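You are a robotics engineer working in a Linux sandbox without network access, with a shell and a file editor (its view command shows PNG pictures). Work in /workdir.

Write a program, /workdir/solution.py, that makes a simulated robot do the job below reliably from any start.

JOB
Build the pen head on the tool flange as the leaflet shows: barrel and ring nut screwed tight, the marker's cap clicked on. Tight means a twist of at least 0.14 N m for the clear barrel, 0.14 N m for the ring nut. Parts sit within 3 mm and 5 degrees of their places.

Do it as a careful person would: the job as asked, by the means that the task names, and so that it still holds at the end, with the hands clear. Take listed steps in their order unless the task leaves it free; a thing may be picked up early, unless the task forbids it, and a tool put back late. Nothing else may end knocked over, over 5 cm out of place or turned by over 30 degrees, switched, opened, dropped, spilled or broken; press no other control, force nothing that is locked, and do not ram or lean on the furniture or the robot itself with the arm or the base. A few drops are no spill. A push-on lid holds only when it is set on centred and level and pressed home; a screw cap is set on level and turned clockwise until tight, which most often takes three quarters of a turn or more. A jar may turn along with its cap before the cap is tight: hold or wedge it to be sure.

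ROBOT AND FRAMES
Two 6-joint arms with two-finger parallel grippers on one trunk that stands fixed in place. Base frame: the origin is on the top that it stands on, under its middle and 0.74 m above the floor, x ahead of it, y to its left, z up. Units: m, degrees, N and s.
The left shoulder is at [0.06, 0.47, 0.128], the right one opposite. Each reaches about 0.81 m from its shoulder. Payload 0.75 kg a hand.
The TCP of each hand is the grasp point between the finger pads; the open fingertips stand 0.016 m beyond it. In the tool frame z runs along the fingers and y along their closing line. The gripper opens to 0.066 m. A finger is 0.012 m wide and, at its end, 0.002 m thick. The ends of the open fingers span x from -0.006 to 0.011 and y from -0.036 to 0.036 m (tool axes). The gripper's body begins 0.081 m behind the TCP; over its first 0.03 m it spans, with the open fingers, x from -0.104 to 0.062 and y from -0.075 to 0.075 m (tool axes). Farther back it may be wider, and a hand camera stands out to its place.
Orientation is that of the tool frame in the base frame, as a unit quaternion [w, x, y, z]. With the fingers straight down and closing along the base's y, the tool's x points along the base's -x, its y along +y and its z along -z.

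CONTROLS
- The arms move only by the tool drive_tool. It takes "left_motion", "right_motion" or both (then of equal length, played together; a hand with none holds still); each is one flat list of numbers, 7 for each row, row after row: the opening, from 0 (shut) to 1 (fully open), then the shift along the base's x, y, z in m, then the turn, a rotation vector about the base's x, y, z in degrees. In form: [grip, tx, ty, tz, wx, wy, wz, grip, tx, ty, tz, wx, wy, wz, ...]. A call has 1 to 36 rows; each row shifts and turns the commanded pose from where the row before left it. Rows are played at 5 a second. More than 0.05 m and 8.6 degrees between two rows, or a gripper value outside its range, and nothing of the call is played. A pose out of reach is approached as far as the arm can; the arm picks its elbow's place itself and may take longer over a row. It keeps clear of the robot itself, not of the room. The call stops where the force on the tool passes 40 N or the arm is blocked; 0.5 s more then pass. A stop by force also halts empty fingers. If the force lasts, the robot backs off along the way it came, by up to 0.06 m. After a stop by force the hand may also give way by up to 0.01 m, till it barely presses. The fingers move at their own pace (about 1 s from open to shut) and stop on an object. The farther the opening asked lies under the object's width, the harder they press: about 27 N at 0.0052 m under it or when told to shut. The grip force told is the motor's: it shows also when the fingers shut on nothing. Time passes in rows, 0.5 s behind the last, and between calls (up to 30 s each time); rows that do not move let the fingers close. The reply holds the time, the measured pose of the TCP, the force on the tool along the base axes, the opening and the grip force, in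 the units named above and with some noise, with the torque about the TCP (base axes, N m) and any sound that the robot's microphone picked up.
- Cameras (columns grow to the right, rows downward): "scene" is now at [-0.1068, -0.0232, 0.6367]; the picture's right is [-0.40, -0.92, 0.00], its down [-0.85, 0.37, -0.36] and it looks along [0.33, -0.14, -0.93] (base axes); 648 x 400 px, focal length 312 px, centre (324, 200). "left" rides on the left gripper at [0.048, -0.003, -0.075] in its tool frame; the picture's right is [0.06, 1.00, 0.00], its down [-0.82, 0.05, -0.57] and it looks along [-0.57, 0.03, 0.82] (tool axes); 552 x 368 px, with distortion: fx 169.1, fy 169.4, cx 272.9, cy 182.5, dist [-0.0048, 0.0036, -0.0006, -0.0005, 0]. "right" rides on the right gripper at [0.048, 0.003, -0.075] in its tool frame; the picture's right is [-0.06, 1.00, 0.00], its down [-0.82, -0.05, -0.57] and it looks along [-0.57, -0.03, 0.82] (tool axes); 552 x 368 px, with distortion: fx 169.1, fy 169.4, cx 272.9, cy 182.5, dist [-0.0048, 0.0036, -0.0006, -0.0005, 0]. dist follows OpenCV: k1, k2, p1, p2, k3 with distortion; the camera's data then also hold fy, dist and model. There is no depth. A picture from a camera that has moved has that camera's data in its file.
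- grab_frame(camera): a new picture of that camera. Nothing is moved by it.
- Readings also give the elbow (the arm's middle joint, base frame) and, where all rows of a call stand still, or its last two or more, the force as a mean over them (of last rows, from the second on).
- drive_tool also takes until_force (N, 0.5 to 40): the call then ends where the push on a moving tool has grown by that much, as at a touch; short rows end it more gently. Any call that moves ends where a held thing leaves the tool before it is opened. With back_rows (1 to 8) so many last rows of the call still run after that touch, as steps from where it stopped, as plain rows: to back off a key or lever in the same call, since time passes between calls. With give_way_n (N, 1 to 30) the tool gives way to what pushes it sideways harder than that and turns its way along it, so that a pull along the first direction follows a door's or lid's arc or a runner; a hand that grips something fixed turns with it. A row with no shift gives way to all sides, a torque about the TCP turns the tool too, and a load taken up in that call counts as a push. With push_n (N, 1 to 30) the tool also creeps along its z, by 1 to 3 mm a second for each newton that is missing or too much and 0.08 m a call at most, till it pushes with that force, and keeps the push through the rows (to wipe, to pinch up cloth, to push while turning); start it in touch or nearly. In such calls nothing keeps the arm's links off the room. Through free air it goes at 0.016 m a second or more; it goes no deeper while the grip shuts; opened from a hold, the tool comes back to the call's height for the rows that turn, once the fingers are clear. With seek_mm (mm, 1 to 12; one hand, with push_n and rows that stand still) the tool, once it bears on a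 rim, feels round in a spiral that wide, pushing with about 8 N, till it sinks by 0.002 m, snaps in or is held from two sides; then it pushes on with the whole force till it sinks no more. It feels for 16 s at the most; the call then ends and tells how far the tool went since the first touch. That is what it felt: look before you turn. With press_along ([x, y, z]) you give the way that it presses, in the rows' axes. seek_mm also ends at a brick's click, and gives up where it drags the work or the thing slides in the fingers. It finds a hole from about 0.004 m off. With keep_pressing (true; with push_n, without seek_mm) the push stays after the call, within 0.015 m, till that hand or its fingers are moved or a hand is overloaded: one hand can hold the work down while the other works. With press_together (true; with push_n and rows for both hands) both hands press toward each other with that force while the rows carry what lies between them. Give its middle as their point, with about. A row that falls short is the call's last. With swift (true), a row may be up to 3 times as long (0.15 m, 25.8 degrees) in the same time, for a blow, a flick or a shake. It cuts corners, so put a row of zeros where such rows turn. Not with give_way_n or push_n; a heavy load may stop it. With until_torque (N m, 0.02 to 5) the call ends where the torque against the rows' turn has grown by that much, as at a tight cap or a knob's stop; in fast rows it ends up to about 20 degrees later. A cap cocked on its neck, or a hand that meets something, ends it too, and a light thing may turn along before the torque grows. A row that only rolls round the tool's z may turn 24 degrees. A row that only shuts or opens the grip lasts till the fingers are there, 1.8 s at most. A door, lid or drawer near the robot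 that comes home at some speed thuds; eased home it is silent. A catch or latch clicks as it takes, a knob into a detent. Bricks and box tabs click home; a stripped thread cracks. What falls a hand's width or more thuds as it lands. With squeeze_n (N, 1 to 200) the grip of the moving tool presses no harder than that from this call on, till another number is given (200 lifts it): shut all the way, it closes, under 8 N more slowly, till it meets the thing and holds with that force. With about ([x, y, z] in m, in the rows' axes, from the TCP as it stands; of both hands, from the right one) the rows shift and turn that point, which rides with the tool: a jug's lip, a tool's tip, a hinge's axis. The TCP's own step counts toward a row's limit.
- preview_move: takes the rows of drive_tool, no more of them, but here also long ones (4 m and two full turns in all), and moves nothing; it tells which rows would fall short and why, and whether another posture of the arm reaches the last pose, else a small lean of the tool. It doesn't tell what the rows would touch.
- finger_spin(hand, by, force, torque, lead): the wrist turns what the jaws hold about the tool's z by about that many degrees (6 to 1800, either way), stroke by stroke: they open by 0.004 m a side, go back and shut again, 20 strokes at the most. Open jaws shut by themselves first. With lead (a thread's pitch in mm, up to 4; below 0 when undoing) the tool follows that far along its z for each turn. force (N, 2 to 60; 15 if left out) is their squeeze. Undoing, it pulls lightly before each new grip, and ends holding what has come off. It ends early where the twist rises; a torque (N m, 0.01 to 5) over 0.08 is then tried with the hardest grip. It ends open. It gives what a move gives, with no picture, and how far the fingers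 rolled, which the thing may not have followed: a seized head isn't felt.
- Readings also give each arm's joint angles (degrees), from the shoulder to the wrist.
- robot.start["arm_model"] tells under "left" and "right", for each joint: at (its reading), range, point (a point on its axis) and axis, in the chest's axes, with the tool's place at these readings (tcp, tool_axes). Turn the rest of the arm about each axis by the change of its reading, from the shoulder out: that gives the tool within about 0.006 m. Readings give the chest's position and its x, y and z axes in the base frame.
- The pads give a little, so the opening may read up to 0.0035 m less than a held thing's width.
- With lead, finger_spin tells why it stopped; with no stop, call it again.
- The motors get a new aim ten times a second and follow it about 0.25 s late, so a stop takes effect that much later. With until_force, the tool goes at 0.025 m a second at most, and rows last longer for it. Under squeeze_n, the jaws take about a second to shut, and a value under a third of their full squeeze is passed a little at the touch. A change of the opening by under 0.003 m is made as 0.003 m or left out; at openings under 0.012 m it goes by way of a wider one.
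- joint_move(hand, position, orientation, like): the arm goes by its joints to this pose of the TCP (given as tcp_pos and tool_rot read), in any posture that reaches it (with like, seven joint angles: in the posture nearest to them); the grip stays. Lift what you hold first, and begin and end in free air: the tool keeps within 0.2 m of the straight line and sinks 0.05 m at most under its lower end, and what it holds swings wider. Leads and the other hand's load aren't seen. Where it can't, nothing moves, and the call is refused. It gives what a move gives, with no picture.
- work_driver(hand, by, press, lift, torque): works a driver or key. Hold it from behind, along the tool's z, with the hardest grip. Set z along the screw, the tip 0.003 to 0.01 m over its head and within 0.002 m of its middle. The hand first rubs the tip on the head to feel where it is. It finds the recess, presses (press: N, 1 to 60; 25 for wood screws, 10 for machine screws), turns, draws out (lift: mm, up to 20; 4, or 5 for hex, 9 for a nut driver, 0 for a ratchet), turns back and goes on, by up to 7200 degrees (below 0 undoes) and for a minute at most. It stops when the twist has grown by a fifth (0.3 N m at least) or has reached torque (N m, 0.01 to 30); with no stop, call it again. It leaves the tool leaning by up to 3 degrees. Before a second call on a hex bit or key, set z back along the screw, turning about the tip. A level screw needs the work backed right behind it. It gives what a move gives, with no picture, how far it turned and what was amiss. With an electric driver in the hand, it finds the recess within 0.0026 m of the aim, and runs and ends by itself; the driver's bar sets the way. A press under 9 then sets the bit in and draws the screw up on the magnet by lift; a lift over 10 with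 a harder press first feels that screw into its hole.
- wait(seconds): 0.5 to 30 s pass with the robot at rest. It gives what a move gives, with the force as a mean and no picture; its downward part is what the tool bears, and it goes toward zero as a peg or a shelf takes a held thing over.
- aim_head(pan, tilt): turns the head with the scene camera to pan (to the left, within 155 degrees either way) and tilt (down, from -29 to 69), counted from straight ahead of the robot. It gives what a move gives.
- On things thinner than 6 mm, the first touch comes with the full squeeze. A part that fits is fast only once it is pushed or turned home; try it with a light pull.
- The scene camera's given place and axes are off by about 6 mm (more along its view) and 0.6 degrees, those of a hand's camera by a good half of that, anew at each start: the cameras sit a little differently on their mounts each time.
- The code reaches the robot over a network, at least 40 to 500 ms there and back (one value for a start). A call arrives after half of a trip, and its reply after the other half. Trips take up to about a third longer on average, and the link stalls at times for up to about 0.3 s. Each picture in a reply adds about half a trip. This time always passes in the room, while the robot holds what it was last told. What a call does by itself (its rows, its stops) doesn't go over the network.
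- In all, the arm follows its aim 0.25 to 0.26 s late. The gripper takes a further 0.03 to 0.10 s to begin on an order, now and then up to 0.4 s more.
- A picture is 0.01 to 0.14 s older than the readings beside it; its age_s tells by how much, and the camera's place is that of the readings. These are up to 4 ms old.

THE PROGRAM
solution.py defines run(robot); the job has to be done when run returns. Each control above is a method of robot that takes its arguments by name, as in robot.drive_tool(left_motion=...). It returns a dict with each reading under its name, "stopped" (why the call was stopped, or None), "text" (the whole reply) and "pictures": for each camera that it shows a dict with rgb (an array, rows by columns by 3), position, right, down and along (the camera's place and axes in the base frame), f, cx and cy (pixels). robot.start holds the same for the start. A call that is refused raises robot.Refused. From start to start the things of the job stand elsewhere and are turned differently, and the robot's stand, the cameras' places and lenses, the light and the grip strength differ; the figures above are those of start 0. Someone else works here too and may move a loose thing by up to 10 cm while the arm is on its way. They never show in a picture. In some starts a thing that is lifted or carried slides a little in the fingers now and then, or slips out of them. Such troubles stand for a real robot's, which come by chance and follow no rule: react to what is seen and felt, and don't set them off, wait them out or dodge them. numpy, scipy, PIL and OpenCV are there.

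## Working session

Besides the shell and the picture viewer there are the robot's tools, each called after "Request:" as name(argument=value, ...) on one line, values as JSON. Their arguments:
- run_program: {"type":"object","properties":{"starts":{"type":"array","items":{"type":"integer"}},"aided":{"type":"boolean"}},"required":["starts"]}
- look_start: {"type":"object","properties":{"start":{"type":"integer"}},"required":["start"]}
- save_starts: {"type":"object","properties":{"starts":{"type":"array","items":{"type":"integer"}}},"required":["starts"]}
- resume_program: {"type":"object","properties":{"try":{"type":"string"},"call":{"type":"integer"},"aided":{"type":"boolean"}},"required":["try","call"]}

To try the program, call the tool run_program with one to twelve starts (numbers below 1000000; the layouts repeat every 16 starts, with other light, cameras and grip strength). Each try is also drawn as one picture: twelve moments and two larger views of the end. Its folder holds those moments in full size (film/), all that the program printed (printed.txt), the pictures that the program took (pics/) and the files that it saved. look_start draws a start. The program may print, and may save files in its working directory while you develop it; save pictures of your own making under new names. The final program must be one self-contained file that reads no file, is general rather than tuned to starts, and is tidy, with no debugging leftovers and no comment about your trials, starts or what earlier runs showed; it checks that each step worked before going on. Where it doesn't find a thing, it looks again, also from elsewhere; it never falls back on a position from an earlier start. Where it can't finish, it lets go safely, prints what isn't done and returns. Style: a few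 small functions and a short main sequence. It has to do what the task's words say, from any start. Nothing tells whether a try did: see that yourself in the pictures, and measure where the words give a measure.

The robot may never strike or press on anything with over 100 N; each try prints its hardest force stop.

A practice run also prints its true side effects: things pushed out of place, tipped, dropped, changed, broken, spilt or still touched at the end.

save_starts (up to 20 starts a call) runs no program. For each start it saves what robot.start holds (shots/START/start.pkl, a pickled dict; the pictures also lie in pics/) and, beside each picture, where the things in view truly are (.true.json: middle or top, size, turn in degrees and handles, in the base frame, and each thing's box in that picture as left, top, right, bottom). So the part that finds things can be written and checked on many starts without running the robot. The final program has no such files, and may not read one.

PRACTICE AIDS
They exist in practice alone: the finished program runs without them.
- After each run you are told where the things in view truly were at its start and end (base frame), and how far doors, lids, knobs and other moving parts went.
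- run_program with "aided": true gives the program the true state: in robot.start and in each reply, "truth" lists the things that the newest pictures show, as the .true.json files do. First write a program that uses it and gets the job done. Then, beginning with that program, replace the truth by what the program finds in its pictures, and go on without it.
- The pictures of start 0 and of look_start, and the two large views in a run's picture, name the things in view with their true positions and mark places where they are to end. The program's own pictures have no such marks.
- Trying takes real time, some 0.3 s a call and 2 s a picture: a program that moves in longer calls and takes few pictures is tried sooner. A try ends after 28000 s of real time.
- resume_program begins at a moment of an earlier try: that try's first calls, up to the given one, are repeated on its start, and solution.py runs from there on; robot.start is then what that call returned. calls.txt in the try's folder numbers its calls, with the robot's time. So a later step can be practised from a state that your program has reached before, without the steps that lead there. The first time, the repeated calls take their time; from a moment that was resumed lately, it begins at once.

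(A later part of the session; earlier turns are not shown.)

View /workdir/tmp/m.png

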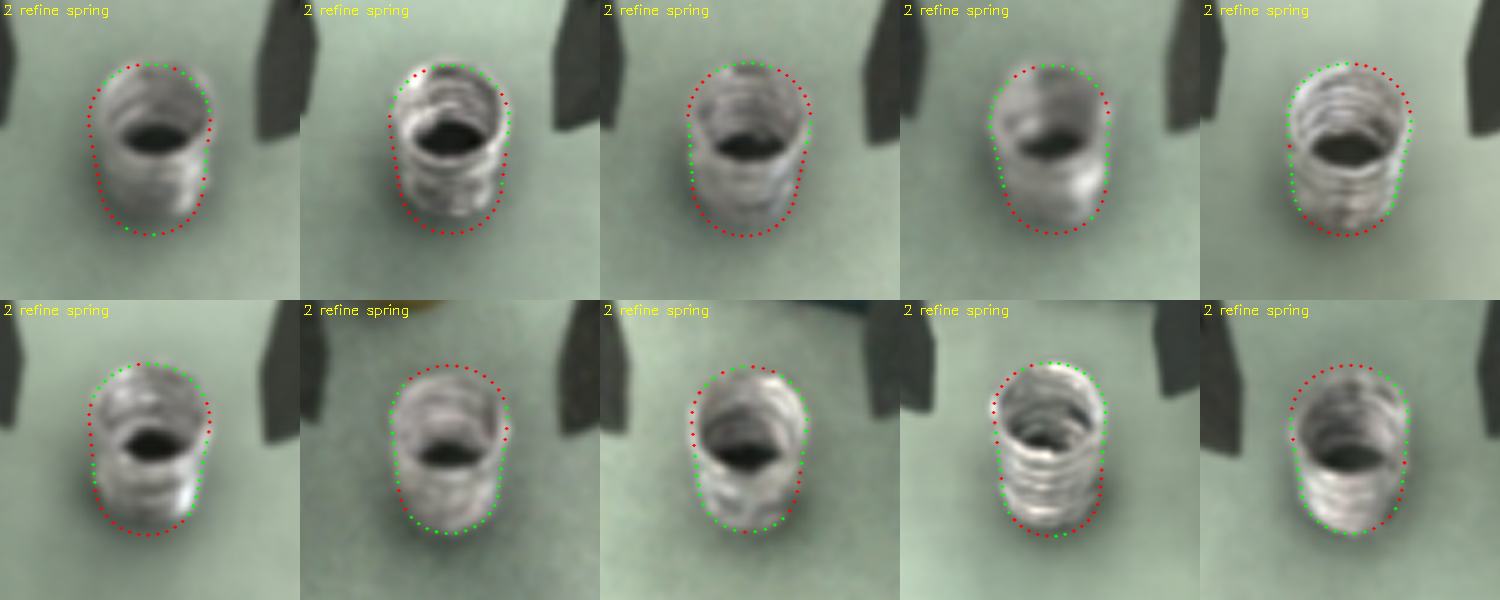

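```bash
cd /workdir && ls && cat build.sh && wc -l src/*.py pen.py solution.py && cat src/h_build.py
```

```text
__pycache__
build.sh
dbg.py
dev0.py
old
pen.py
pics
runs
shots
solution.py
src
start0
tmp
vis0.py
cd /workdir; cat src/*.py > pen.py
   101 src/a_base.py
   198 src/b_arm.py
    48 src/c_shapes.py
   251 src/d_vision.py
   156 src/d_zparts.py
    51 src/e_calib.py
   198 src/f_bench.py
   257 src/g_hands.py
   333 src/h_build.py
  1593 pen.py
  1550 solution.py
  4736 total


# ---------------------------------------------------------------- watching the work

def watch(bench, helper, place, poses):
    """Bring a hand's camera to the side of a place, clear of the other hand at these poses."""
    plans = []
    for bearing, away, above in itertools.product((90, 75, 105, 60, 120), (0.09, 0.11, 0.13, 0.15), (0.03, 0.06, 0.09)):
        side = heading(helper.side * bearing * DEG)
        pose = hand_pose(place + side * away + UP * above, helper.side * bearing * DEG, 35 * DEG)
        plans.append(Plan(-(away + 0.2 * abs(above - 0.06) + 0.02 * abs(side[0])) / 3, helper, [pose], FULL_OPENING))
    bodies = bench.things(helper.twin.load) + [bench.hand(helper.twin, pose) for pose in poses]
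    bench.begin('watch', plans, bodies, floor=0.04)


def measure(bench, part, span):
    """Look with both hands at a part that is over the flange, within a span in mm of where it is thought to be.
    Returns the views."""
    views = [arm.look() for arm in bench.arms]
    for view in views:
        view.believe(view.pose, 0.7, 0.4)
    others = bench.things(part, bench.flange) + [bench.hand(arm) for arm in bench.arms]
    fit(views, [bench.flange], [part, *others], reaches=(3, 2))
    slide(views, part, [bench.flange, *others], (span, span, span), 1)
    fit(views, [part.believe(part.pose, 2), bench.flange], others, reaches=(3, 2, 1.5, 1.5))
    straight, support = part.pose, part.support
    fit(views, [part.believe(part.pose, 2, (5, 5, 0)), bench.flange], others, reaches=(4, 3, 2, 1.5, 1.5))
    if angle(part.axis, straight[:3, 2]) * part.length < 2 * MM or part.support < support + 0.05:
        part.pose, part.support = straight, support
    arm = bench.holder(part)
    if arm:
        arm.hold = inverse(arm.pose) @ part.pose
        if -arm.hold[2, 2] < STRAIGHT or part.support < 0.3:
            raise Trouble(f'the {part.name} sits askew in the fingers')
    return views


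def is_on_flange(bench, part):
    """Look for a part around its place on the flange; if it is there, it gets the pose that it has."""
    part.pose = frame(pos=bench.flange.at(part.seat + 2 * MM))
    views = measure(bench, part, 6)
    others = bench.things(part) + [bench.hand(arm) for arm in bench.arms]
    return part.support + max(rate(view, part, part.pose, others, 1)[0] for view in views) > 1.1


def has_stayed(bench, part):
    """Whether a part that was last over the flange is on it. The spring is too faint to tell, so the fingers try once."""
    part.pose, part.known = frame(pos=bench.flange.at(part.rest)), True
    if part.is_faint:
        part.known = len(part.mishaps_near(part.pose)) < 2
    else:
        for arm in bench.arms:
            watch(bench, arm, part.at(part.length), [arm.twin.pose])
        part.known = is_on_flange(bench, part)
    bench.park(*bench.arms)
    return part.known


def locate(bench, part):
    """Find a part: on the flange if it was last there, else on the bench with the head, else with the hands."""
    part.is_set_in = False
    if bench.is_over_flange(part) and has_stayed(bench, part):
        is_seated = apart(part.place, bench.flange.place) < 3 * MM and part.place[2] < part.rest + 3 * MM
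        part.is_set_in = is_seated and not part.is_faint
        return
    bench.take_stock()
    if not part.known:
        bench.search(part)
    if part not in bench.racked and (part.is_upset or part.axis[2] < 0.9 and not part.is_long):
        examine(bench, part)
    part.is_upset = False


def fetch(bench, part):
    """The arm that holds the part from its upper end. A part that is held otherwise is handed over, or put down and
    taken anew; so is one that has given trouble."""
    for _ in range(5):
        arm = bench.holder(part)
        if arm is None:
            locate(bench, part)
            arm = pick(bench, part)
        if -arm.hold[2, 2] > STRAIGHT and (part.is_long or part.is_set_in or not part.is_upset):
            return arm
        is_crosswise = abs(arm.hold[2, 2]) < 0.4 and inverse(arm.hold)[2, 3] < part.pinch - 0.02
        if part.is_long and is_crosswise and not part.is_upset:
            return hand_over(bench, arm)
        put_down(bench, arm)
    raise Trouble(f'the {part.name} does not get upright')


# ---------------------------------------------------------------- setting parts in

def line_up(bench, arm, place):
    """Hold the load's lower end at a place, by eye if the part shows well."""
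    for _ in range(3):
        arm.settle(arm.putting(place), 0.6 * MM, 8)
        if not arm.load.is_faint:
            measure(bench, arm.load, 3)
        if apart(arm.foot, place) < 0.9 * MM:
            break


def pass_gate(bench, arm, gate, below):
    """Lower the load from just over a gate down to a height; where it catches, feel around for the way in."""
    for _ in range(4):
        glide(arm, arm.putting(gate + UP * 5 * MM), 8 * MM)
        line_up(bench, arm, gate + UP * 4 * MM)
        glide(arm, arm.putting(np.r_[gate[:2], below - 4 * MM]), 4 * MM, 7 * MM)
        if arm.foot[2] > below + 3.5 * MM:
            arm.drive(np.zeros((3, 6)), push_n=4, seek_mm=4, press_along=[0, 0, -1])
            if arm.foot[2] < below + 3.5 * MM:
                arm.settle(arm.putting(np.r_[gate[:2], arm.foot[2] + MM]), 1.5 * MM, 4)
        if arm.foot[2] < below + 4.5 * MM and apart(arm.foot, gate) < 5 * MM:
            return
    raise Trouble(f'the {arm.load.name} does not go in')


def check_plunger(bench, view):
    """Before the barrel hides it, make sure that the plunger still stands squarely on the spring."""
    plunger = bench.parts['plunger']
    others = bench.things(plunger)
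    score, pose = rate(view, plunger, frame(pos=bench.flange.at(plunger.seat)), others, 8)
    fit([view], [plunger.believe(pose, (3, 3, 0.2))], others, reaches=(3, 2, 1.5, 1.5))
    if score < 0.5 or apart(plunger.place, bench.flange.place) > 4 * MM:
        bench.built.remove(plunger)
        raise Trouble('the plunger has left its place')


def set_in(bench, arm):
    """Carry the load over the flange and lower it until it rests in its place."""
    part, gates, plans = arm.load, [bench.flange.at(height) for height in arm.load.gates], []
    if part.name == 'bush':
        gates[0] = bench.built[-1].at(bench.built[-1].length)
    places = gates[0] + UP * 15 * MM, bench.flange.at(part.seat)
    for rank, yaw in enumerate((150, 180, 135, 210, 30, 0)):
        swivel = UP * (arm.side * yaw * DEG - np.arctan2(arm.pose[1, 0], arm.pose[0, 0]))
        plans.append(Plan(-0.01 * rank, arm, [moved(arm.putting(place), rotation=swivel, about=place) for place in places]))
    poses = bench.begin(f'set the {part.name} in', plans, bench.things(part, bench.flange, *bench.built)).poses
    if not part.is_faint:
        watch(bench, arm.twin, places[0], poses)
        views = measure(bench, part, 6)
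        if part.name == 'barrel':
            check_plunger(bench, views[bench.arms.index(arm.twin)])
    for gate in gates:
        pass_gate(bench, arm, gate, part.rest if gate is gates[-1] else gate[2] - 10 * MM)
    part.is_set_in = True


def rise(bench, arm, part):
    """Lift the open hand off a part that has been set in."""
    top = max(body.at(body.length)[2] for body in [part, *bench.built])
    glide(arm, raised(arm.pose, top + FINGERTIP + 15 * MM), 15 * MM, 25 * MM)


# ---------------------------------------------------------------- fastening

STROKE = 165 * DEG
TIGHT = 0.14
THREAD_PITCH = 1.5 * MM


def twist(arm, part, amount, **options):
    """Turn the hand clockwise about the part's axis; returns how far it turned."""
    start, count = arm.roll(arm.q), int(abs(amount) / (40 * DEG)) + 1
    turns = np.arange(1, count + 1) * amount / count
    arm.move(*[moved(arm.pose, rotation=-UP * turned, about=part.place) for turned in turns], **options)
    return arm.roll(arm.q) - start


def regrip(arm, part):
    """Take hold of a part on its thread with the wrist wound back, and so lightly that the thread cannot strip."""
    let_go(arm, part)
    grasp = moved(part.pose @ end_grasp(part, (275 - 25 * arm.side) * DEG), -UP * 5 * MM)
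    twist(arm, part, arm.roll(arm.posture(grasp)) - arm.roll(arm.q))
    arm.settle(grasp, 1.2 * MM, 6)
    close_on(arm, part, 0.8 / part.waist)


def tighten(arm, part, friction):
    """Turn on in small steps to the thread's stop; returns the highest twist that the part bore."""
    most = 0.0
    for _ in range(8):
        twist(arm, part, 4 * DEG)
        most = max(most, arm.torque - friction)
        if most > 2.2 * TIGHT:
            break
    return most


def screw(bench, arm, part):
    """Turn a part down stroke by stroke until it bears more than the twist asked for, beyond the wrist's friction."""
    bench.park(arm.twin)
    let_go(arm, part)
    turned, frictions = 0.0, [0.1]
    for _ in range(12):
        part.pose = frame(pos=bench.flange.at(max(part.rest - THREAD_PITCH * turned / (2 * np.pi), part.seat)))
        regrip(arm, part)
        turned += twist(arm, part, STROKE, until_torque=0.12)
        if not arm.reply['stopped']:
            frictions.append(arm.torque)
        elif tighten(arm, part, np.median(frictions)) > 1.2 * TIGHT:
            return
    raise Trouble(f'the {part.name} does not get tight')


def push_until_snap(arm):
    """Push down in short steps until the snap is heard or the hand has given way; returns whether it was."""
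    start = arm.pose
    for _ in range(10):
        if 'snap' in arm.heard or arm.pose[2, 3] < start[2, 3] - 6 * MM or arm.reply[arm.name + '_force'][2] > 30:
            break
        gap = pose_gap(start, arm.pose)
        arm.nudge(np.r_[gap[:2], -3 * MM, gap[3:]])
    arm.drive([np.r_[UP * 6 * MM, 0, 0, 0]])
    return 'snap' in arm.heard


def click(bench, arm, part):
    """Press the cap home while holding it; if the fingers slide first, press on its top with their tips."""
    if push_until_snap(arm):
        return
    let_go(arm, part)
    part.pose = frame(pos=bench.flange.at(part.rest))
    rise(bench, arm, part)
    arm.open_to(0)
    touch = pinching(part.at(part.length), arm.side * 150 * DEG)
    arm.settle(moved(touch, UP * 6 * MM), 0.6 * MM)
    glide(arm, moved(touch, -UP * 4 * MM), 4 * MM, 7 * MM)
    pressed = push_until_snap(arm)
    rise(bench, arm, part)
    if not pressed:
        raise Trouble('the cap does not click on')


# ---------------------------------------------------------------- the job

def take_plunger_off(bench, arm, plunger):
    """Undo the last two steps, as the spring has turned out to be missing."""
    spring = bench.built.pop()
    spring.pose, spring.known = frame(), False
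    bench.park(arm.twin, arm)
    plunger.is_set_in = False
    pick(bench, plunger)


def inspect(bench, arm, part):
    """Make sure by eye that a part which has been let go sits in its place."""
    watch(bench, arm.twin, part.at(part.length), [arm.pose])
    if not is_on_flange(bench, part):
        raise Trouble(f'the {part.name} is not on the flange')
    error = part.place - bench.flange.at(part.seat)
    if part.name == 'plunger' and error[2] < -5 * MM:
        take_plunger_off(bench, arm, part)
        raise Trouble('the spring is not under the plunger')
    if np.linalg.norm(error[:2]) > 3 * MM or not -4 * MM < error[2] < 2 * MM:
        raise Trouble(f'the {part.name} does not sit right')


def add(bench, part):
    """One step of the leaflet."""
    for arm in bench.arms:
        if arm.load not in (None, part):
            put_down(bench, arm)
    arm = fetch(bench, part)
    if not part.is_set_in:
        arm.heard = ''
        set_in(bench, arm)
    if part.name in ('barrel', 'nut'):
        screw(bench, arm, part)
    if part.name == 'cap':
        click(bench, arm, part)
    let_go(arm, part)
    rise(bench, arm, part)
    if not part.is_faint:
        inspect(bench, arm, part)
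    bench.built.append(part)
    bench.park(arm.twin, arm)


def back_off(bench):
    """Draw the hands back from whatever they were at, a watching one first, and park the empty ones."""
    for arm in sorted(bench.arms, key=lambda arm: (arm.load is not None, -arm.pose[2, 2])):
        if arm.load and arm.load.is_set_in:
            let_go(arm, arm.load)
        if not arm.load:
            arm.open_to(max(arm.width + PLAY, 0.04))
        behind = arm.pose @ frame(pos=-0.04 * UP)
        if arm.load or arm.pose[2, 2] < -0.95 or not arm.can(behind):
            glide(arm, raised(arm.pose, 0.25), 15 * MM, 25 * MM)
        else:
            arm.move(behind, stride=15 * MM)
        if not arm.load:
            bench.park(arm)


def missing(bench):
    return [part for part in bench.parts.values() if part not in bench.built]


def build(bench, setbacks=30):
    """Add the parts in their order; after a setback, draw back and go on from how things then stand."""
    for setback in range(setbacks):
        try:
            if setback:
                back_off(bench)
            while missing(bench):
                add(bench, missing(bench)[0])
            return
        except (Trouble, bench.robot.Refused) as trouble:
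            print(f'Setback: {trouble}.')
            for part in missing(bench)[:1]:
                bench.note_mishap(part)


def clear_hands(bench):
    """Put down whatever is still held, and park both hands."""
    back_off(bench)
    for arm in bench.arms:
        if arm.load:
            put_down(bench, arm)
    bench.park(*bench.arms)


def run(robot):
    bench = Bench(robot)
    try:
        bench.survey()
        build(bench)
        clear_hands(bench)
    except (Trouble, robot.Refused) as trouble:
        print(f'Stopped: {trouble}.')
    names = [part.name for part in missing(bench)]
    print('Not fitted: ' + ', '.join(names) if names else 'The pen head is built.')
```

```bash
cd /workdir && cat src/g_hands.py
```

```text
# ---------------------------------------------------------------- picking

PAD_MIDDLE = 2 * MM  # along the tool's x
FINGERTIP = 17 * MM  # along the tool's z
PLAY = 14 * MM  # how much wider than a part the fingers open
STRAIGHT = np.cos(15 * DEG)  # a part in line with the fingers to within this can be set in


def pinching(place, yaw, pitch=0.0, depth=0.0):
    """The hand's pose with the fingertips at a place or some way beyond it."""
    return hand_pose(place, yaw, pitch) @ frame(pos=(-PAD_MIDDLE, 0, depth - FINGERTIP))


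def end_grasp(part, yaw):
    """The hand's pose, in the part's frame, for holding it from its upper end."""
    return pinching(UP * part.pinch, yaw)


def grasps(part, pitch):
    """The poses of this pitch in which the fingers close on a resting part, each with what speaks against it."""
    place, yaw = part.at(part.pinch), np.arctan2(part.axis[1], part.axis[0])
    if part.axis[2] > 0.9:
        place = part.at(part.pinch + 0.7 * min(part.length - part.pinch, 11 * MM) * abs(np.sin(pitch)))
    if abs(part.axis[2]) > 0.9:
        yaws = (-30, -15, 0, 15, 30, 150, 165, 180, 195, 210) if part.name == 'cap' else range(0, 360, 10)
        options = [(0.0, pinching(place, yaw * DEG, pitch)) for yaw in yaws]
    else:
        holds = [(0.0, part.pinch, yaw), (0.08, part.length / 2, yaw + np.pi / 2)]
        if part.is_long:
            holds = [(0.0, part.pinch - 0.032, yaw), (0.004, part.pinch - 0.045, yaw), (0.04, 0.8 * part.length, yaw)]
        options = [(flaw + 2 * shallow, pinching(part.at(height), way + back, pitch, 5 * MM - shallow))
                   for flaw, height, way in holds for back in (0, np.pi) for shallow in (0, 3.5 * MM)]
    return [(flaw, moved(pose, UP * max(2 * MM - apply(pose, finger_points(0))[:, 2].min(), 0))) for flaw, pose in options]


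def over(grasp, part, clearance=30 * MM):
    """The pose straight above a grasp in which the fingertips are clear of the part."""
    top = apply(part.pose, part.corners)[:, 2].max()
    return moved(grasp, UP * (top + clearance - apply(grasp, finger_points(0))[:, 2].min()))


def aptness(part, grasp):
    """1 for a grasp from the part's upper end, and less the more it is off that. A long part that lies, or one that is
    taken by its ends, is best approached squarely."""
    lengthwise = -grasp[:3, 2] @ part.axis
    if part.is_endwise(grasp):
        return -grasp[2, 2]
    return np.sqrt(max(1 - lengthwise ** 2, 0)) if part.is_long and part.axis[2] < 0.9 else lengthwise


def hover(bench, part, arms):
    """Bring an open hand over the part, for the aptest grasp that there is room for.
    Returns the arm and the grasp in the part's frame."""
    plans = []
    for arm, pitch in itertools.product(arms, np.arange(-50, 51, 10) * DEG):
        for flaw, grasp in grasps(part, pitch):
            apt = aptness(part, grasp)
            liking = 0.06 * apt + 5 * MM * (apt > STRAIGHT) - 0.03 * apart(grasp[:3, 3], arm.shoulder) - flaw
            plans.append(Plan(liking, arm, [over(grasp, part), moved(grasp, -UP * 2 * MM)], part.width_in(grasp) + PLAY))
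    plan = bench.begin(f'take the {part.name}', plans, bench.things(part))
    return plan.arm, inverse(part.pose) @ moved(plan.poses[1], UP * 2 * MM)


def look_around(bench, part):
    """Pictures of a part from two sides, with nothing before it and the hand clear of it however it rests."""
    views, arms, bodies, middle = [], bench.arms, bench.things(part), part.at(part.length / 2)
    sweep = Body([rod(None, part.length / MM / 2 + 15, 0, part.length / MM + 25, sides=8)], frame(pos=middle * [1, 1, 0]))
    stances = list(itertools.product(np.arange(0, 360, 30) * DEG, (40 * DEG, 30 * DEG, 18 * DEG), (0.14, 0.18, 0.23, 0.28)))
    for _ in range(2):
        plans = []
        for arm, (yaw, slant, away) in itertools.product(arms, stances):
            sight = np.linspace(middle, middle + away * unit(UP + np.tan(slant) * heading(yaw)), 20)
            pose = hand_pose(middle, yaw, slant - 15 * DEG)
            novelty = sum(abs(np.cross(heading(yaw), unit((view.place - middle) * [1, 1, 0]))[2]) for view in views)
            liking = 0.04 * novelty + 0.04 * slant - 0.2 * away - 0.03 * apart(middle, arm.shoulder)
            liking += 5 * min(distance(sight[3:], bodies).min(), 12 * MM)
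            plans.append(Plan(liking, arm, [moved(pose, sight[-1] - (pose @ arm.mount)[:3, 3])], FULL_OPENING))
        arm = bench.begin(f'look at the {part.name}', plans, bodies + [sweep]).arm
        views, arms = views + [arm.look()], [arm]
    bench.park(arm)
    return views


def examine(bench, part):
    """Make out how a part rests that has fallen or been put down."""
    score, pose = identify(look_around(bench, part), part, bench.things(part))
    if score < LIKELY:
        raise Trouble(f'the {part.name} is not where it was seen')
    part.pose = pose


def refine(bench, arm, part):
    """Find a resting part in a hand's picture; returns how far its ends are from where they were thought to be."""
    view, others, before = arm.look(), bench.things(part), part.ends
    if part in bench.racked:
        slide([view], part, others, (12, 12, 0), 1)
    else:
        score, pose = rate(view, part, part.pose, others, 10)
        if score < LIKELY:
            raise Trouble(f'the {part.name} is no longer where it was seen')
        part.pose = pose
    standing = abs(part.axis[2]) > 0.9
    fit([view], [part.believe(part.pose, (3, 3, 1) if standing else 2, 0.1 if standing else (5, 5, 0))], others)
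    if part in bench.racked and part.support < 0.3:
        bench.racked.remove(part)
        raise Trouble(f'the {part.name} is not in its stand')
    return np.linalg.norm(part.ends - before, axis=1).max()


def approach(bench, part):
    """Hover over a part, lower and lower, until it is seen where it is thought to be; returns the arm and the grasp."""
    arm, grasp = hover(bench, part, bench.arms)
    if bench.is_over_flange(part):
        return arm, part.pose @ grasp
    refine(bench, arm, part)
    for _ in range(3):
        grasp = hover(bench, part, [arm])[1]
        arm.settle(over(part.pose @ grasp, part, 8 * MM), 1.5 * MM)
        if refine(bench, arm, part) < 4 * MM:
            return arm, part.pose @ grasp
    raise Trouble(f'the {part.name} cannot be made out')


def glide(arm, goal, stride, patience=8 * MM):
    """Move up or down in short steps, steering back to the vertical through a pose at each.
    Returns False, with the push taken off again, if the hand falls behind because something stops it."""
    owed = 0.0
    for _ in range(80):
        gap, height = pose_gap(goal, arm.pose), arm.pose[2, 3]
        if abs(gap[2]) < 1.5 * MM:
            return True
        gap[2] = np.clip(gap[2], -stride, stride)
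        arm.nudge(gap)
        behind = gap[2] - (arm.pose[2, 3] - height)
        owed = owed + behind if behind / gap[2] > 0.5 else 0.0
        if abs(owed) > patience:
            arm.drive([np.r_[-UP * owed * 0.7, 0, 0, 0]])
            break
    return False


def close_on(arm, part, squeeze=200):
    """Shut the fingers and make sure by their opening that they have the part."""
    arm.open_to(0, squeeze_n=squeeze)
    if not -(8 if part.is_long else 4) * MM < arm.width - part.width_in(arm.pose) < 4 * MM:
        raise Trouble(f'the fingers missed the {part.name}')


def centred(arm, part):
    """A part's pose in the hand once the closing fingers have pushed it into their middle."""
    hold = inverse(arm.pose) @ part.pose
    hold = moved(hold, rotation=swing(hold[:3, 2], hold[:3, 2] * ([0, 1, 0] if part.is_endwise(arm.pose) else [1, 0, 1])))
    return moved(hold, (0, -apply(hold, UP * part.length / 2)[1], 0))


def pick(bench, part):
    """Take hold of a part, and lift it unless it is in its place on the flange."""
    arm, grasp = approach(bench, part)
    arm.settle(over(grasp, part, 6 * MM), 1.5 * MM)
    if not glide(arm, grasp, 6 * MM) and arm.pose[2, 3] > grasp[2, 3] + 4 * MM:
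        raise Trouble(f'the fingers were stopped above the {part.name}')
    arm.settle(grasp, 0.8 * MM, 6)
    close_on(arm, part)
    arm.load, arm.hold = part, centred(arm, part)
    bench.racked = [other for other in bench.racked if other is not part]
    part.mishaps, part.laid = [], np.zeros(3)
    if not part.is_set_in:
        glide(arm, moved(grasp, UP * 45 * MM), 12 * MM, 20 * MM)
    return arm


def let_go(arm, part):
    if arm.load:
        part.pose, arm.load = arm.pose @ arm.hold, None
    arm.open_to(part.width_in(arm.pose) + PLAY)


def put_down(bench, arm):
    """Set the load on a free spot of the bench, as near to upright as the hand can lean and the part can stand."""
    part, bodies, plans = arm.load, bench.things(arm.load), []
    lean = 0.0 if part.is_endwise(arm.pose) else np.arctan2(arm.hold[0, 2], -arm.hold[2, 2])
    spots = [np.array([x, arm.side * aside, 0]) for x in (0.02, 0.06, 0.1, 0.14, 0.18) for aside in (0.12, 0.16, 0.2, 0.24)]
    stances = list(itertools.product((-1, 1) if part.name == 'marker' else range(-2, 3), np.arange(0, 360, 30) * DEG))
    for place, limit in itertools.product(spots, (50 * DEG, 38 * DEG)):
        liking = 0.3 * min(distance(place[None] + UP * 5 * MM, bodies)[0], 0.06) - 0.02 * apart(place, arm.foot)
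        for quarters, yaw in stances:
            pitch = quarters * 90 * DEG - lean
            pose = pinching(place, yaw, np.clip(pitch, -limit, limit))
            pose = moved(pose, -UP * part.lowest(pose @ arm.hold))
            flaw = 0.05 * quarters ** 2 + max(abs(pitch) - limit, 0) ** 2 + 0.01 * abs(np.sin(yaw)) * (quarters % 2)
            plans.append(Plan(liking - flaw, arm, [moved(pose, UP * 0.03), pose]))
    pose = bench.begin(f'put the {part.name} down', plans, bodies).poses[1]
    glide(arm, moved(pose, -UP * 2 * MM), 5 * MM, 7 * MM)
    let_go(arm, part)
    part.is_upset, part.laid = True, part.axis * [1, 1, 0]
    glide(arm, over(arm.pose, part), 12 * MM, 20 * MM)


# ---------------------------------------------------------------- handing over

def meetings(bench, giver):
    """Plans for showing the upper end of the load so that the other hand has room to take it."""
    part, taker, bodies = giver.load, giver.twin, bench.things(giver.load)
    for aside, pitch, roll in itertools.product((0.09, 0.04), np.radians([30, 45, 60]), np.arange(0, 360, 15) * DEG):
        give = hand_pose(bench.flange.place + [0.02, aside, 0.21], giver.side * 90 * DEG, pitch) @ frame(turn(UP * roll))
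        shown = give @ giver.hold
        if shown[2, 2] > 0.6 and giver.can(give):
            rooms = [bench.room(taker, plan.poses, bodies + [bench.hand(giver, give)], plan.width)
                     for plan in takings(taker, part, shown) if all(map(taker.can, plan.poses))]
            if rooms:
                liking = min(max(rooms), 15 * MM) + 0.005 * shown[2, 2] + 0.02 * aside - 0.02 * abs(pitch - 45 * DEG)
                yield Plan(liking, giver, [give])


def takings(taker, part, shown):
    """Plans for taking a part that is held out at a pose."""
    ends = [shown @ end_grasp(part, yaw * DEG) for yaw in range(0, 360, 30)]
    return [Plan(0, taker, [moved(end, shown[:3, 2] * 0.05), end], part.waist + PLAY) for end in ends]


def measure_offered(bench, giver):
    """Look with both hands at a part that is held out; update how it is held, as the taking hand sees it."""
    part, views = giver.load, [giver.twin.look(), giver.look()]
    hands = [bench.hand(arm) for arm in bench.arms]
    part.pose = giver.pose @ giver.hold
    fit(views[1:], [part.believe(part.pose, 2, (3, 3, 0))], hands, reaches=(6, 4, 3, 2))
    before = part.place
    slide(views[:1], part, hands, (6, 6, 6), 1)
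    views[1].believe(moved(views[1].pose, part.place - before), 3, 1)
    fit(views, [part.believe(part.pose, 3, (3, 3, 0))], hands)
    giver.hold = inverse(giver.pose) @ part.pose


def hand_over(bench, giver):
    """Pass a long part that was picked up lying to the other hand, which holds it from its upper end."""
    part, taker, task = giver.load, giver.twin, f'hand the {giver.load.name} over'
    bench.begin(task, list(meetings(bench, giver)), bench.things(part))
    shown = giver.pose @ giver.hold
    grasp = inverse(shown) @ bench.begin(task, takings(taker, part, shown), bench.things(part) + [bench.hand(giver)]).poses[1]

    def take(short):
        return giver.pose @ giver.hold @ frame(pos=UP * short) @ grasp

    for short in (0.05, 0.03):
        taker.settle(take(short), 1.5 * MM)
        measure_offered(bench, giver)
    taker.settle(take(0.025), 1.5 * MM)
    taker.move(take(0), stride=8 * MM)
    taker.settle(take(0), 0.8 * MM)
    close_on(taker, part)
    taker.load, taker.hold, giver.load = part, inverse(taker.pose) @ giver.pose @ giver.hold, None
    giver.open_to(part.waist + 2 * PLAY)
    giver.move(giver.pose @ frame(pos=-0.07 * UP), stride=15 * MM)
    bench.park(giver)
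    return taker
```

```bash
cd /workdir && cat src/a_base.py src/b_arm.py src/c_shapes.py
```

```text
"""Build the pen head on the tool flange: spring, plunger, barrel, marker, bush, ring nut and cap.

Things are found by fitting simple solid models to the pictures. The arms are first calibrated on the flange. Each part is
then held from its upper end, lined up while the other hand's camera watches, lowered, fastened and inspected.
Poses are 4 by 4 matrices in the base frame; lengths are in m and angles in radians unless said otherwise."""
import collections
import heapq
import itertools

import cv2
import numpy as np
from scipy.optimize import least_squares
from scipy.spatial import ConvexHull
from scipy.spatial.transform import Rotation

MM = 0.001
DEG = np.pi / 180
UP = np.array([0.0, 0.0, 1.0])


class Trouble(Exception):
    """A step did not work out."""


def pairs(items):
    return zip(items, items[1:])


def ranked(options):
    """Tuples by their first entry, highest first."""
    return sorted(options, key=lambda option: -option[0])


# ---------------------------------------------------------------- frames

def frame(rot=np.eye(3), pos=(0, 0, 0)):
    pose = np.eye(4)
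    pose[:3, :3], pose[:3, 3] = rot, pos
    return pose


def turn(vector):
    return cv2.Rodrigues(np.array(vector, float))[0]


def turn_between(new, old):
    return Rotation.from_matrix(new[:3, :3] @ old[:3, :3].T).as_rotvec()


def apply(pose, points):
    return np.asarray(points) @ pose[:3, :3].T + pose[:3, 3]


def inverse(pose):
    return frame(pose[:3, :3].T, -pose[:3, :3].T @ pose[:3, 3])


def unit(vectors):
    vectors = np.asarray(vectors, float)
    return vectors / (np.linalg.norm(vectors, axis=-1, keepdims=True) + 1e-12)


def moved(pose, shift=(0, 0, 0), rotation=(0, 0, 0), about=None):
    """The pose turned about a point (its own origin if none is given), then shifted."""
    about = pose[:3, 3] if about is None else about
    rot = turn(rotation)
    return frame(rot @ pose[:3, :3], rot @ (pose[:3, 3] - about) + about + shift)


def swing(old, new):
    """The shortest turn that takes one direction into another."""
    axis = np.cross(unit(old), unit(new))
    return unit(axis) * np.arctan2(np.linalg.norm(axis), unit(old) @ unit(new))


def angle(a, b):
    return np.linalg.norm(swing(a, b))


def apart(a, b):
    """The distance between two places, seen from above."""
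    return np.linalg.norm((a - b)[:2])


def along(pos, axis=UP):
    """A frame at pos whose z is the axis."""
    return frame(turn(swing(UP, axis)), pos)


def heading(yaw):
    return np.array([np.cos(yaw), np.sin(yaw), 0.0])


def hand_pose(pos, yaw, pitch=0.0):
    """Fingers down with the camera on the side of yaw; pitch leans the wrist toward that side."""
    x = heading(yaw)
    return frame(np.c_[x, np.cross(-UP, x), -UP] @ turn([0, -pitch, 0]), pos)


def pose_gap(new, old):
    return np.r_[new[:3, 3] - old[:3, 3], turn_between(new, old)]


# ---------------------------------------------------------------- arms

FULL_OPENING = 66 * MM
FRICTION_BAND = np.array([0.3, 0.65, 0.35, 0, 0, 0]) * DEG  # how far each joint stays behind its aim
LEEWAY = [np.r_[shift, 0, 0, 0] * MM for shift in ((5, 0, -3), (-5, 5, 0), (-5, -5, 0), (5, -5, 0))]


class Arm:
    """One arm: kinematics with calibrated joint offsets, and moves that servo on the readings."""

    def __init__(self, robot, name):
        self.robot, self.name = robot, name
        model = robot.start['arm_model'][name]
        self.joints = [i for i, axis in enumerate(model['axis']) if any(axis)]
        chest = np.array(robot.start['chest position'])
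        self.axes = unit(np.array(model['axis'])[self.joints])
        self.points = np.array(model['point'])[self.joints] + chest
        self.zero = np.array(model['at'])[self.joints] * DEG
        self.limits = np.array(model['range'])[self.joints] * DEG
        self.tool = frame(Rotation.from_matrix(np.array(model['tool_axes']).T).as_matrix(), model['tcp'] + chest)
        self.shoulder = self.points[1]
        self.side = np.sign(self.shoulder[1])
        self.offsets = np.zeros(6)
        self.lag = np.zeros(6)
        self.grip = 1.0
        self.twin = self.load = self.hold = None
        self.heard, self.mishaps = '', []
        self.take(robot.start)
        self.mount = inverse(self.pose) @ camera_pose(robot.start['pictures'][name])

    def forward(self, q):
        """The tool's pose and the Jacobian at these joint angles."""
        pose, axes, points = np.eye(4), [], []
        for axis, point, change in zip(self.axes, self.points, q - self.zero):
            axes.append(pose[:3, :3] @ axis)
            points.append(apply(pose, point))
            rot = turn(axis * change)
            pose = pose @ frame(rot, point - rot @ point)
        pose = pose @ self.tool
        return pose, np.vstack([np.cross(axes, pose[:3, 3] - points).T, np.transpose(axes)])

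    def solve(self, goal, q, rounds=40):
        """Joint angles near q that give the pose, and whether they do."""
        for _ in range(rounds):
            pose, jacobian = self.forward(q)
            gap = pose_gap(goal, pose)
            if np.abs(gap).max() < 2e-5:
                break
            step = np.linalg.solve(jacobian.T @ jacobian + 1e-5 * np.eye(6), jacobian.T @ gap)
            q = q + step / max(1.0, np.abs(step).max() / 0.5)
        return q, np.abs(gap).max() < MM

    def posture(self, goal, margin=3 * DEG):
        """The readings at which the hand is truly at the goal, elbow up and wrist unflipped; None if out of reach."""
        wrist = apply(goal, [0, 0, -0.2]) - self.shoulder
        ahead = self.points[4] - self.shoulder
        bearing = np.arctan2(wrist[1], wrist[0]) - np.arctan2(ahead[1], ahead[0])
        seed = np.array([self.zero[0] + bearing * self.axes[0][2], 0, 110 * DEG, 0, 60 * DEG, 0])
        seed[5] = -turn_between(self.forward(seed)[0], goal) @ self.forward(seed)[1][3:, 5]
        q, solved = self.solve(goal, seed)
        if q[4] < 0:
            q = q + [0, 0, 0, np.pi, -2 * q[4], np.pi]
        q = (q - self.offsets + np.pi) % (2 * np.pi) - np.pi
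        inside = np.all((q > self.limits[:, 0] + margin) & (q < self.limits[:, 1] - margin))
        return q if solved and inside and q[2] > 15 * DEG else None

    def forearm(self, pose):
        """Points roughly along the forearm."""
        wrist = apply(pose, [0, 0, -0.2])
        return np.linspace(wrist, np.r_[self.shoulder[:2], max(wrist[2], 0.38)], 10)

    def can(self, goal):
        """Whether the hand reaches a pose with the wrist well bent."""
        q = self.posture(goal, 8 * DEG)
        return q is not None and q[4] > 15 * DEG

    def take(self, reply):
        """Take in the robot's readings, and notice if the load is gone."""
        w, x, y, z = reply[self.name + '_tool_rot']
        read = frame(Rotation.from_quat([x, y, z, w]).as_matrix(), reply[self.name + '_tcp_pos'])
        self.q = self.solve(read, np.array(reply[self.name + '_joint angles'])[self.joints] * DEG, 4)[0]
        self.width, self.torque = reply[self.name + '_grip_width'], reply[self.name + '_moment'][2]
        self.heard += str(reply.get('heard', ''))
        self.reply = reply
        if self.load and self.width < min(self.load.waist, self.load.length) / 2:
            part, self.load = self.load, None
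            part.pose, part.known = self.pose @ self.hold, False
            raise Trouble(f'the {part.name} slipped out of the fingers')

    @property
    def pose(self):
        return self.forward(self.q + self.offsets)[0]

    def roll(self, q):
        """How far the last joint is turned clockwise, seen from behind the fingers."""
        return q[5] * np.sign(self.axes[5] @ self.tool[:3, 2])

    def motion(self, steps):
        """Steps of shift and turn (radians) at the present grip, as the robot takes them."""
        rows = [[self.grip, *step[:3], *np.degrees(step[3:])] for step in np.array(steps, float)]
        return {self.name + '_motion': np.ravel(rows).tolist()}

    def drive(self, steps, **options):
        for first in range(0, len(steps), 36):
            reply = self.robot.drive_tool(**self.motion(steps[first:first + 36]), **options)
            self.take(reply)
            self.twin.take(reply)
            if reply['stopped']:
                break
        return reply

    def way(self, start, end, stride, sweep=8 * DEG):
        """Poses between two postures: along a straight line, turning as the joints would."""
        begin, finish = self.forward(start)[0][:3, 3], self.forward(end)[0][:3, 3]
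        rows = int(np.linalg.norm(finish - begin) / stride) + 1
        while True:
            poses = [frame(self.forward(start + (end - start) * t)[0][:3, :3], begin + (finish - begin) * t)
                     for t in np.linspace(0, 1, rows + 1)]
            if max(np.linalg.norm(turn_between(b, a)) for a, b in pairs(poses)) < sweep:
                return poses
            rows += 1 + rows // 4

    def steps(self, goals, *limits):
        """The steps that lead through true poses, straight from each to the next."""
        postures = [self.q, *map(self.posture, goals)]
        if any(q is None for q in postures):
            raise Trouble(f'the {self.name} hand cannot reach {goals[-1][:3, 3].round(3)}')
        return [pose_gap(b, a) for start, end in pairs(postures) for a, b in pairs(self.way(start, end, *limits))]

    def may(self, *goals):
        """Whether the robot, which keeps clear of itself, lets the hand go through these poses and around the last."""
        steps = self.steps(goals, 0.2, 30 * DEG)[:32] + LEEWAY
        return 'fall short' not in self.robot.preview_move(**self.motion(steps))['text']

    def mishaps_at(self, pose):
        """How often something has gone wrong with the hand posed much like this."""
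        gaps = [pose_gap(pose, other) for other in self.mishaps]
        return sum(np.linalg.norm(gap[:2]) < 0.025 and np.linalg.norm(gap[3:]) < 18 * DEG for gap in gaps)

    def move(self, *goals, stride=0.03, **options):
        """Go through true poses without correcting on the way."""
        before = self.q
        reply = self.drive(self.steps(goals, stride) + [np.zeros(6)] * 2, **options)
        self.lag = np.clip(self.lag + self.q - before, -FRICTION_BAND, FRICTION_BAND)
        return reply

    def nudge(self, gap, **options):
        """A small move that also takes up the friction of joints that turn back. The wrist, which moves in
        jerks, is left alone while the hand's direction is good enough."""
        jacobian = self.forward(self.q + self.offsets)[1]
        if np.linalg.norm(gap[3:]) < 0.8 * DEG and np.linalg.norm(gap[:3]) < 3 * MM:
            wanted = np.r_[np.linalg.solve(jacobian[:3, :3], gap[:3]), 0, 0, 0]
        else:
            wanted = np.linalg.solve(jacobian.T @ jacobian + 1e-5 * np.eye(6), jacobian.T @ gap)
        slack = np.sign(wanted) * FRICTION_BAND - self.lag
        order = wanted + 0.6 * slack * np.minimum(np.abs(wanted) / (0.2 * DEG), 1)
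        before = self.q
        step = pose_gap(self.forward(before + order)[0], self.forward(before)[0])
        rows = int(max(np.linalg.norm(step[:3]) / (6 * MM), np.linalg.norm(step[3:]) / (3 * DEG))) + 1
        reply = self.drive([step / rows] * rows, **options)
        if 'out of reach' in reply['text'] and gap[2] < 3 * MM:
            raise Trouble(f'the {self.name} arm is in its own way')
        went = self.q - before
        self.lag = np.clip(self.lag + order + 2 * went * (np.abs(went) > 0.1 * DEG), -FRICTION_BAND, FRICTION_BAND)
        return reply

    def settle(self, goal, within=1 * MM, tries=10):
        """Nudge until the hand is at a true pose; height counts half."""
        for _ in range(tries):
            gap = pose_gap(goal, self.pose)
            if np.linalg.norm(gap[:3] * [1, 1, 0.5]) < within and np.linalg.norm(gap[3:]) < DEG:
                return True
            self.nudge(gap)
        return False

    @property
    def foot(self):
        """Where the lower end of the load is."""
        return (self.pose @ self.hold)[:3, 3]

    def putting(self, place):
        """The pose of the hand that holds its load upright with the lower end at a place."""
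        return moved(self.pose, place - self.foot, swing((self.pose @ self.hold)[:3, 2], UP), about=self.foot)

    def look(self):
        picture = self.robot.grab_frame(camera=self.name)['pictures'][self.name]
        return View(picture, self.pose @ self.mount, self)

    def open_to(self, width, **options):
        self.grip = float(np.clip(width / FULL_OPENING, 0, 1))
        return self.drive(np.zeros((2, 6)), **options)


def camera_pose(picture):
    axes = np.c_[picture['right'], picture['down'], picture['along']]
    return frame(Rotation.from_matrix(axes).as_matrix(), picture['position'])


# ---------------------------------------------------------------- shapes

class Solid:
    """A convex piece of a thing, from its corners in mm. Without a material it only hides what is behind it."""

    def __init__(self, corners, material=None):
        self.corners, self.material = np.array(corners, float) * MM, material
        self.faces = np.unique(ConvexHull(self.corners).equations.round(8), axis=0)


def lathe(material, *rings, at=(0, 0), sides=32):
    """A round solid from (radius, height) pairs."""
    around = np.arange(sides) * 2 * np.pi / sides
    return Solid([(at[0] + r * np.cos(a), at[1] + r * np.sin(a), z) for r, z in rings for a in around], material)


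def rod(material, radius, low, high, **where):
    return lathe(material, (radius, low), (radius, high), **where)


def block(material, xs, ys, zs):
    return Solid(list(itertools.product(xs, ys, zs)), material)


def taper(material, *sections):
    """A solid from rectangular sections: (x range, y range, z)."""
    return Solid([(x, y, z) for xs, ys, z in sections for x in xs for y in ys], material)


def fingers(width):
    sections = (((-2.5, 8.8), (-0.3, 2), 17.5), ((-17, 27.5), (5.5, 24), -44), ((-18, 23), (6, 25), -80))
    return [taper(None, *[(xs, side * (np.array(ys) + width / MM / 2), z) for xs, ys, z in sections]) for side in (1, -1)]


PALM = [block(None, (-24, 26), (-75, 75), (-103, -80)), rod(None, 40, -225, -103, sides=8),
        block(None, (-106, -30), (-26, 26), (-138, -92)), block(None, (25, 62), (-10, 10), (-92, -68))]
FLANGE = [block('blue', (-45, 45), (-50, 50), (0, 12.2)), rod(None, 31, 12.2, 21.8), rod('metal', 31.1, 21.8, 22, sides=48),
          *[rod('metal', 4.1, 15, 15.2, at=at, sides=16) for at in itertools.product((-36, 36), (-41, 41))],
          rod('brass', 9.9, 22, 33.5), rod(None, 5.5, 33.5, 52)]
STAND = [block('black', (-20, 20), (-53, 53), (0, 40)), block(None, (-11, 11), (-75, 75), (0, 6))]
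LEAFLET = [taper('white', ((0, 2), (-212, 212), 0), ((151, 153), (-212, 212), 265)),
           taper(None, ((4, 195), (-208, 208), 0), ((152, 156), (-208, 208), 262))]
WALL = [block(None, (435, 500), (-700, 700), (0, 700))]
TRUNK = [rod(None, 52, 0, 45, sides=12), rod(None, 42, 45, 95, sides=12),
         taper(None, ((-22, 24), (-22, 22), 70), ((-240, -195), (-22, 22), 600)),
         *[rod(None, radius, 0, height, at=(60, y), sides=12) for y in (-470, 470) for radius, height in ((92, 22), (66, 150))]]
```

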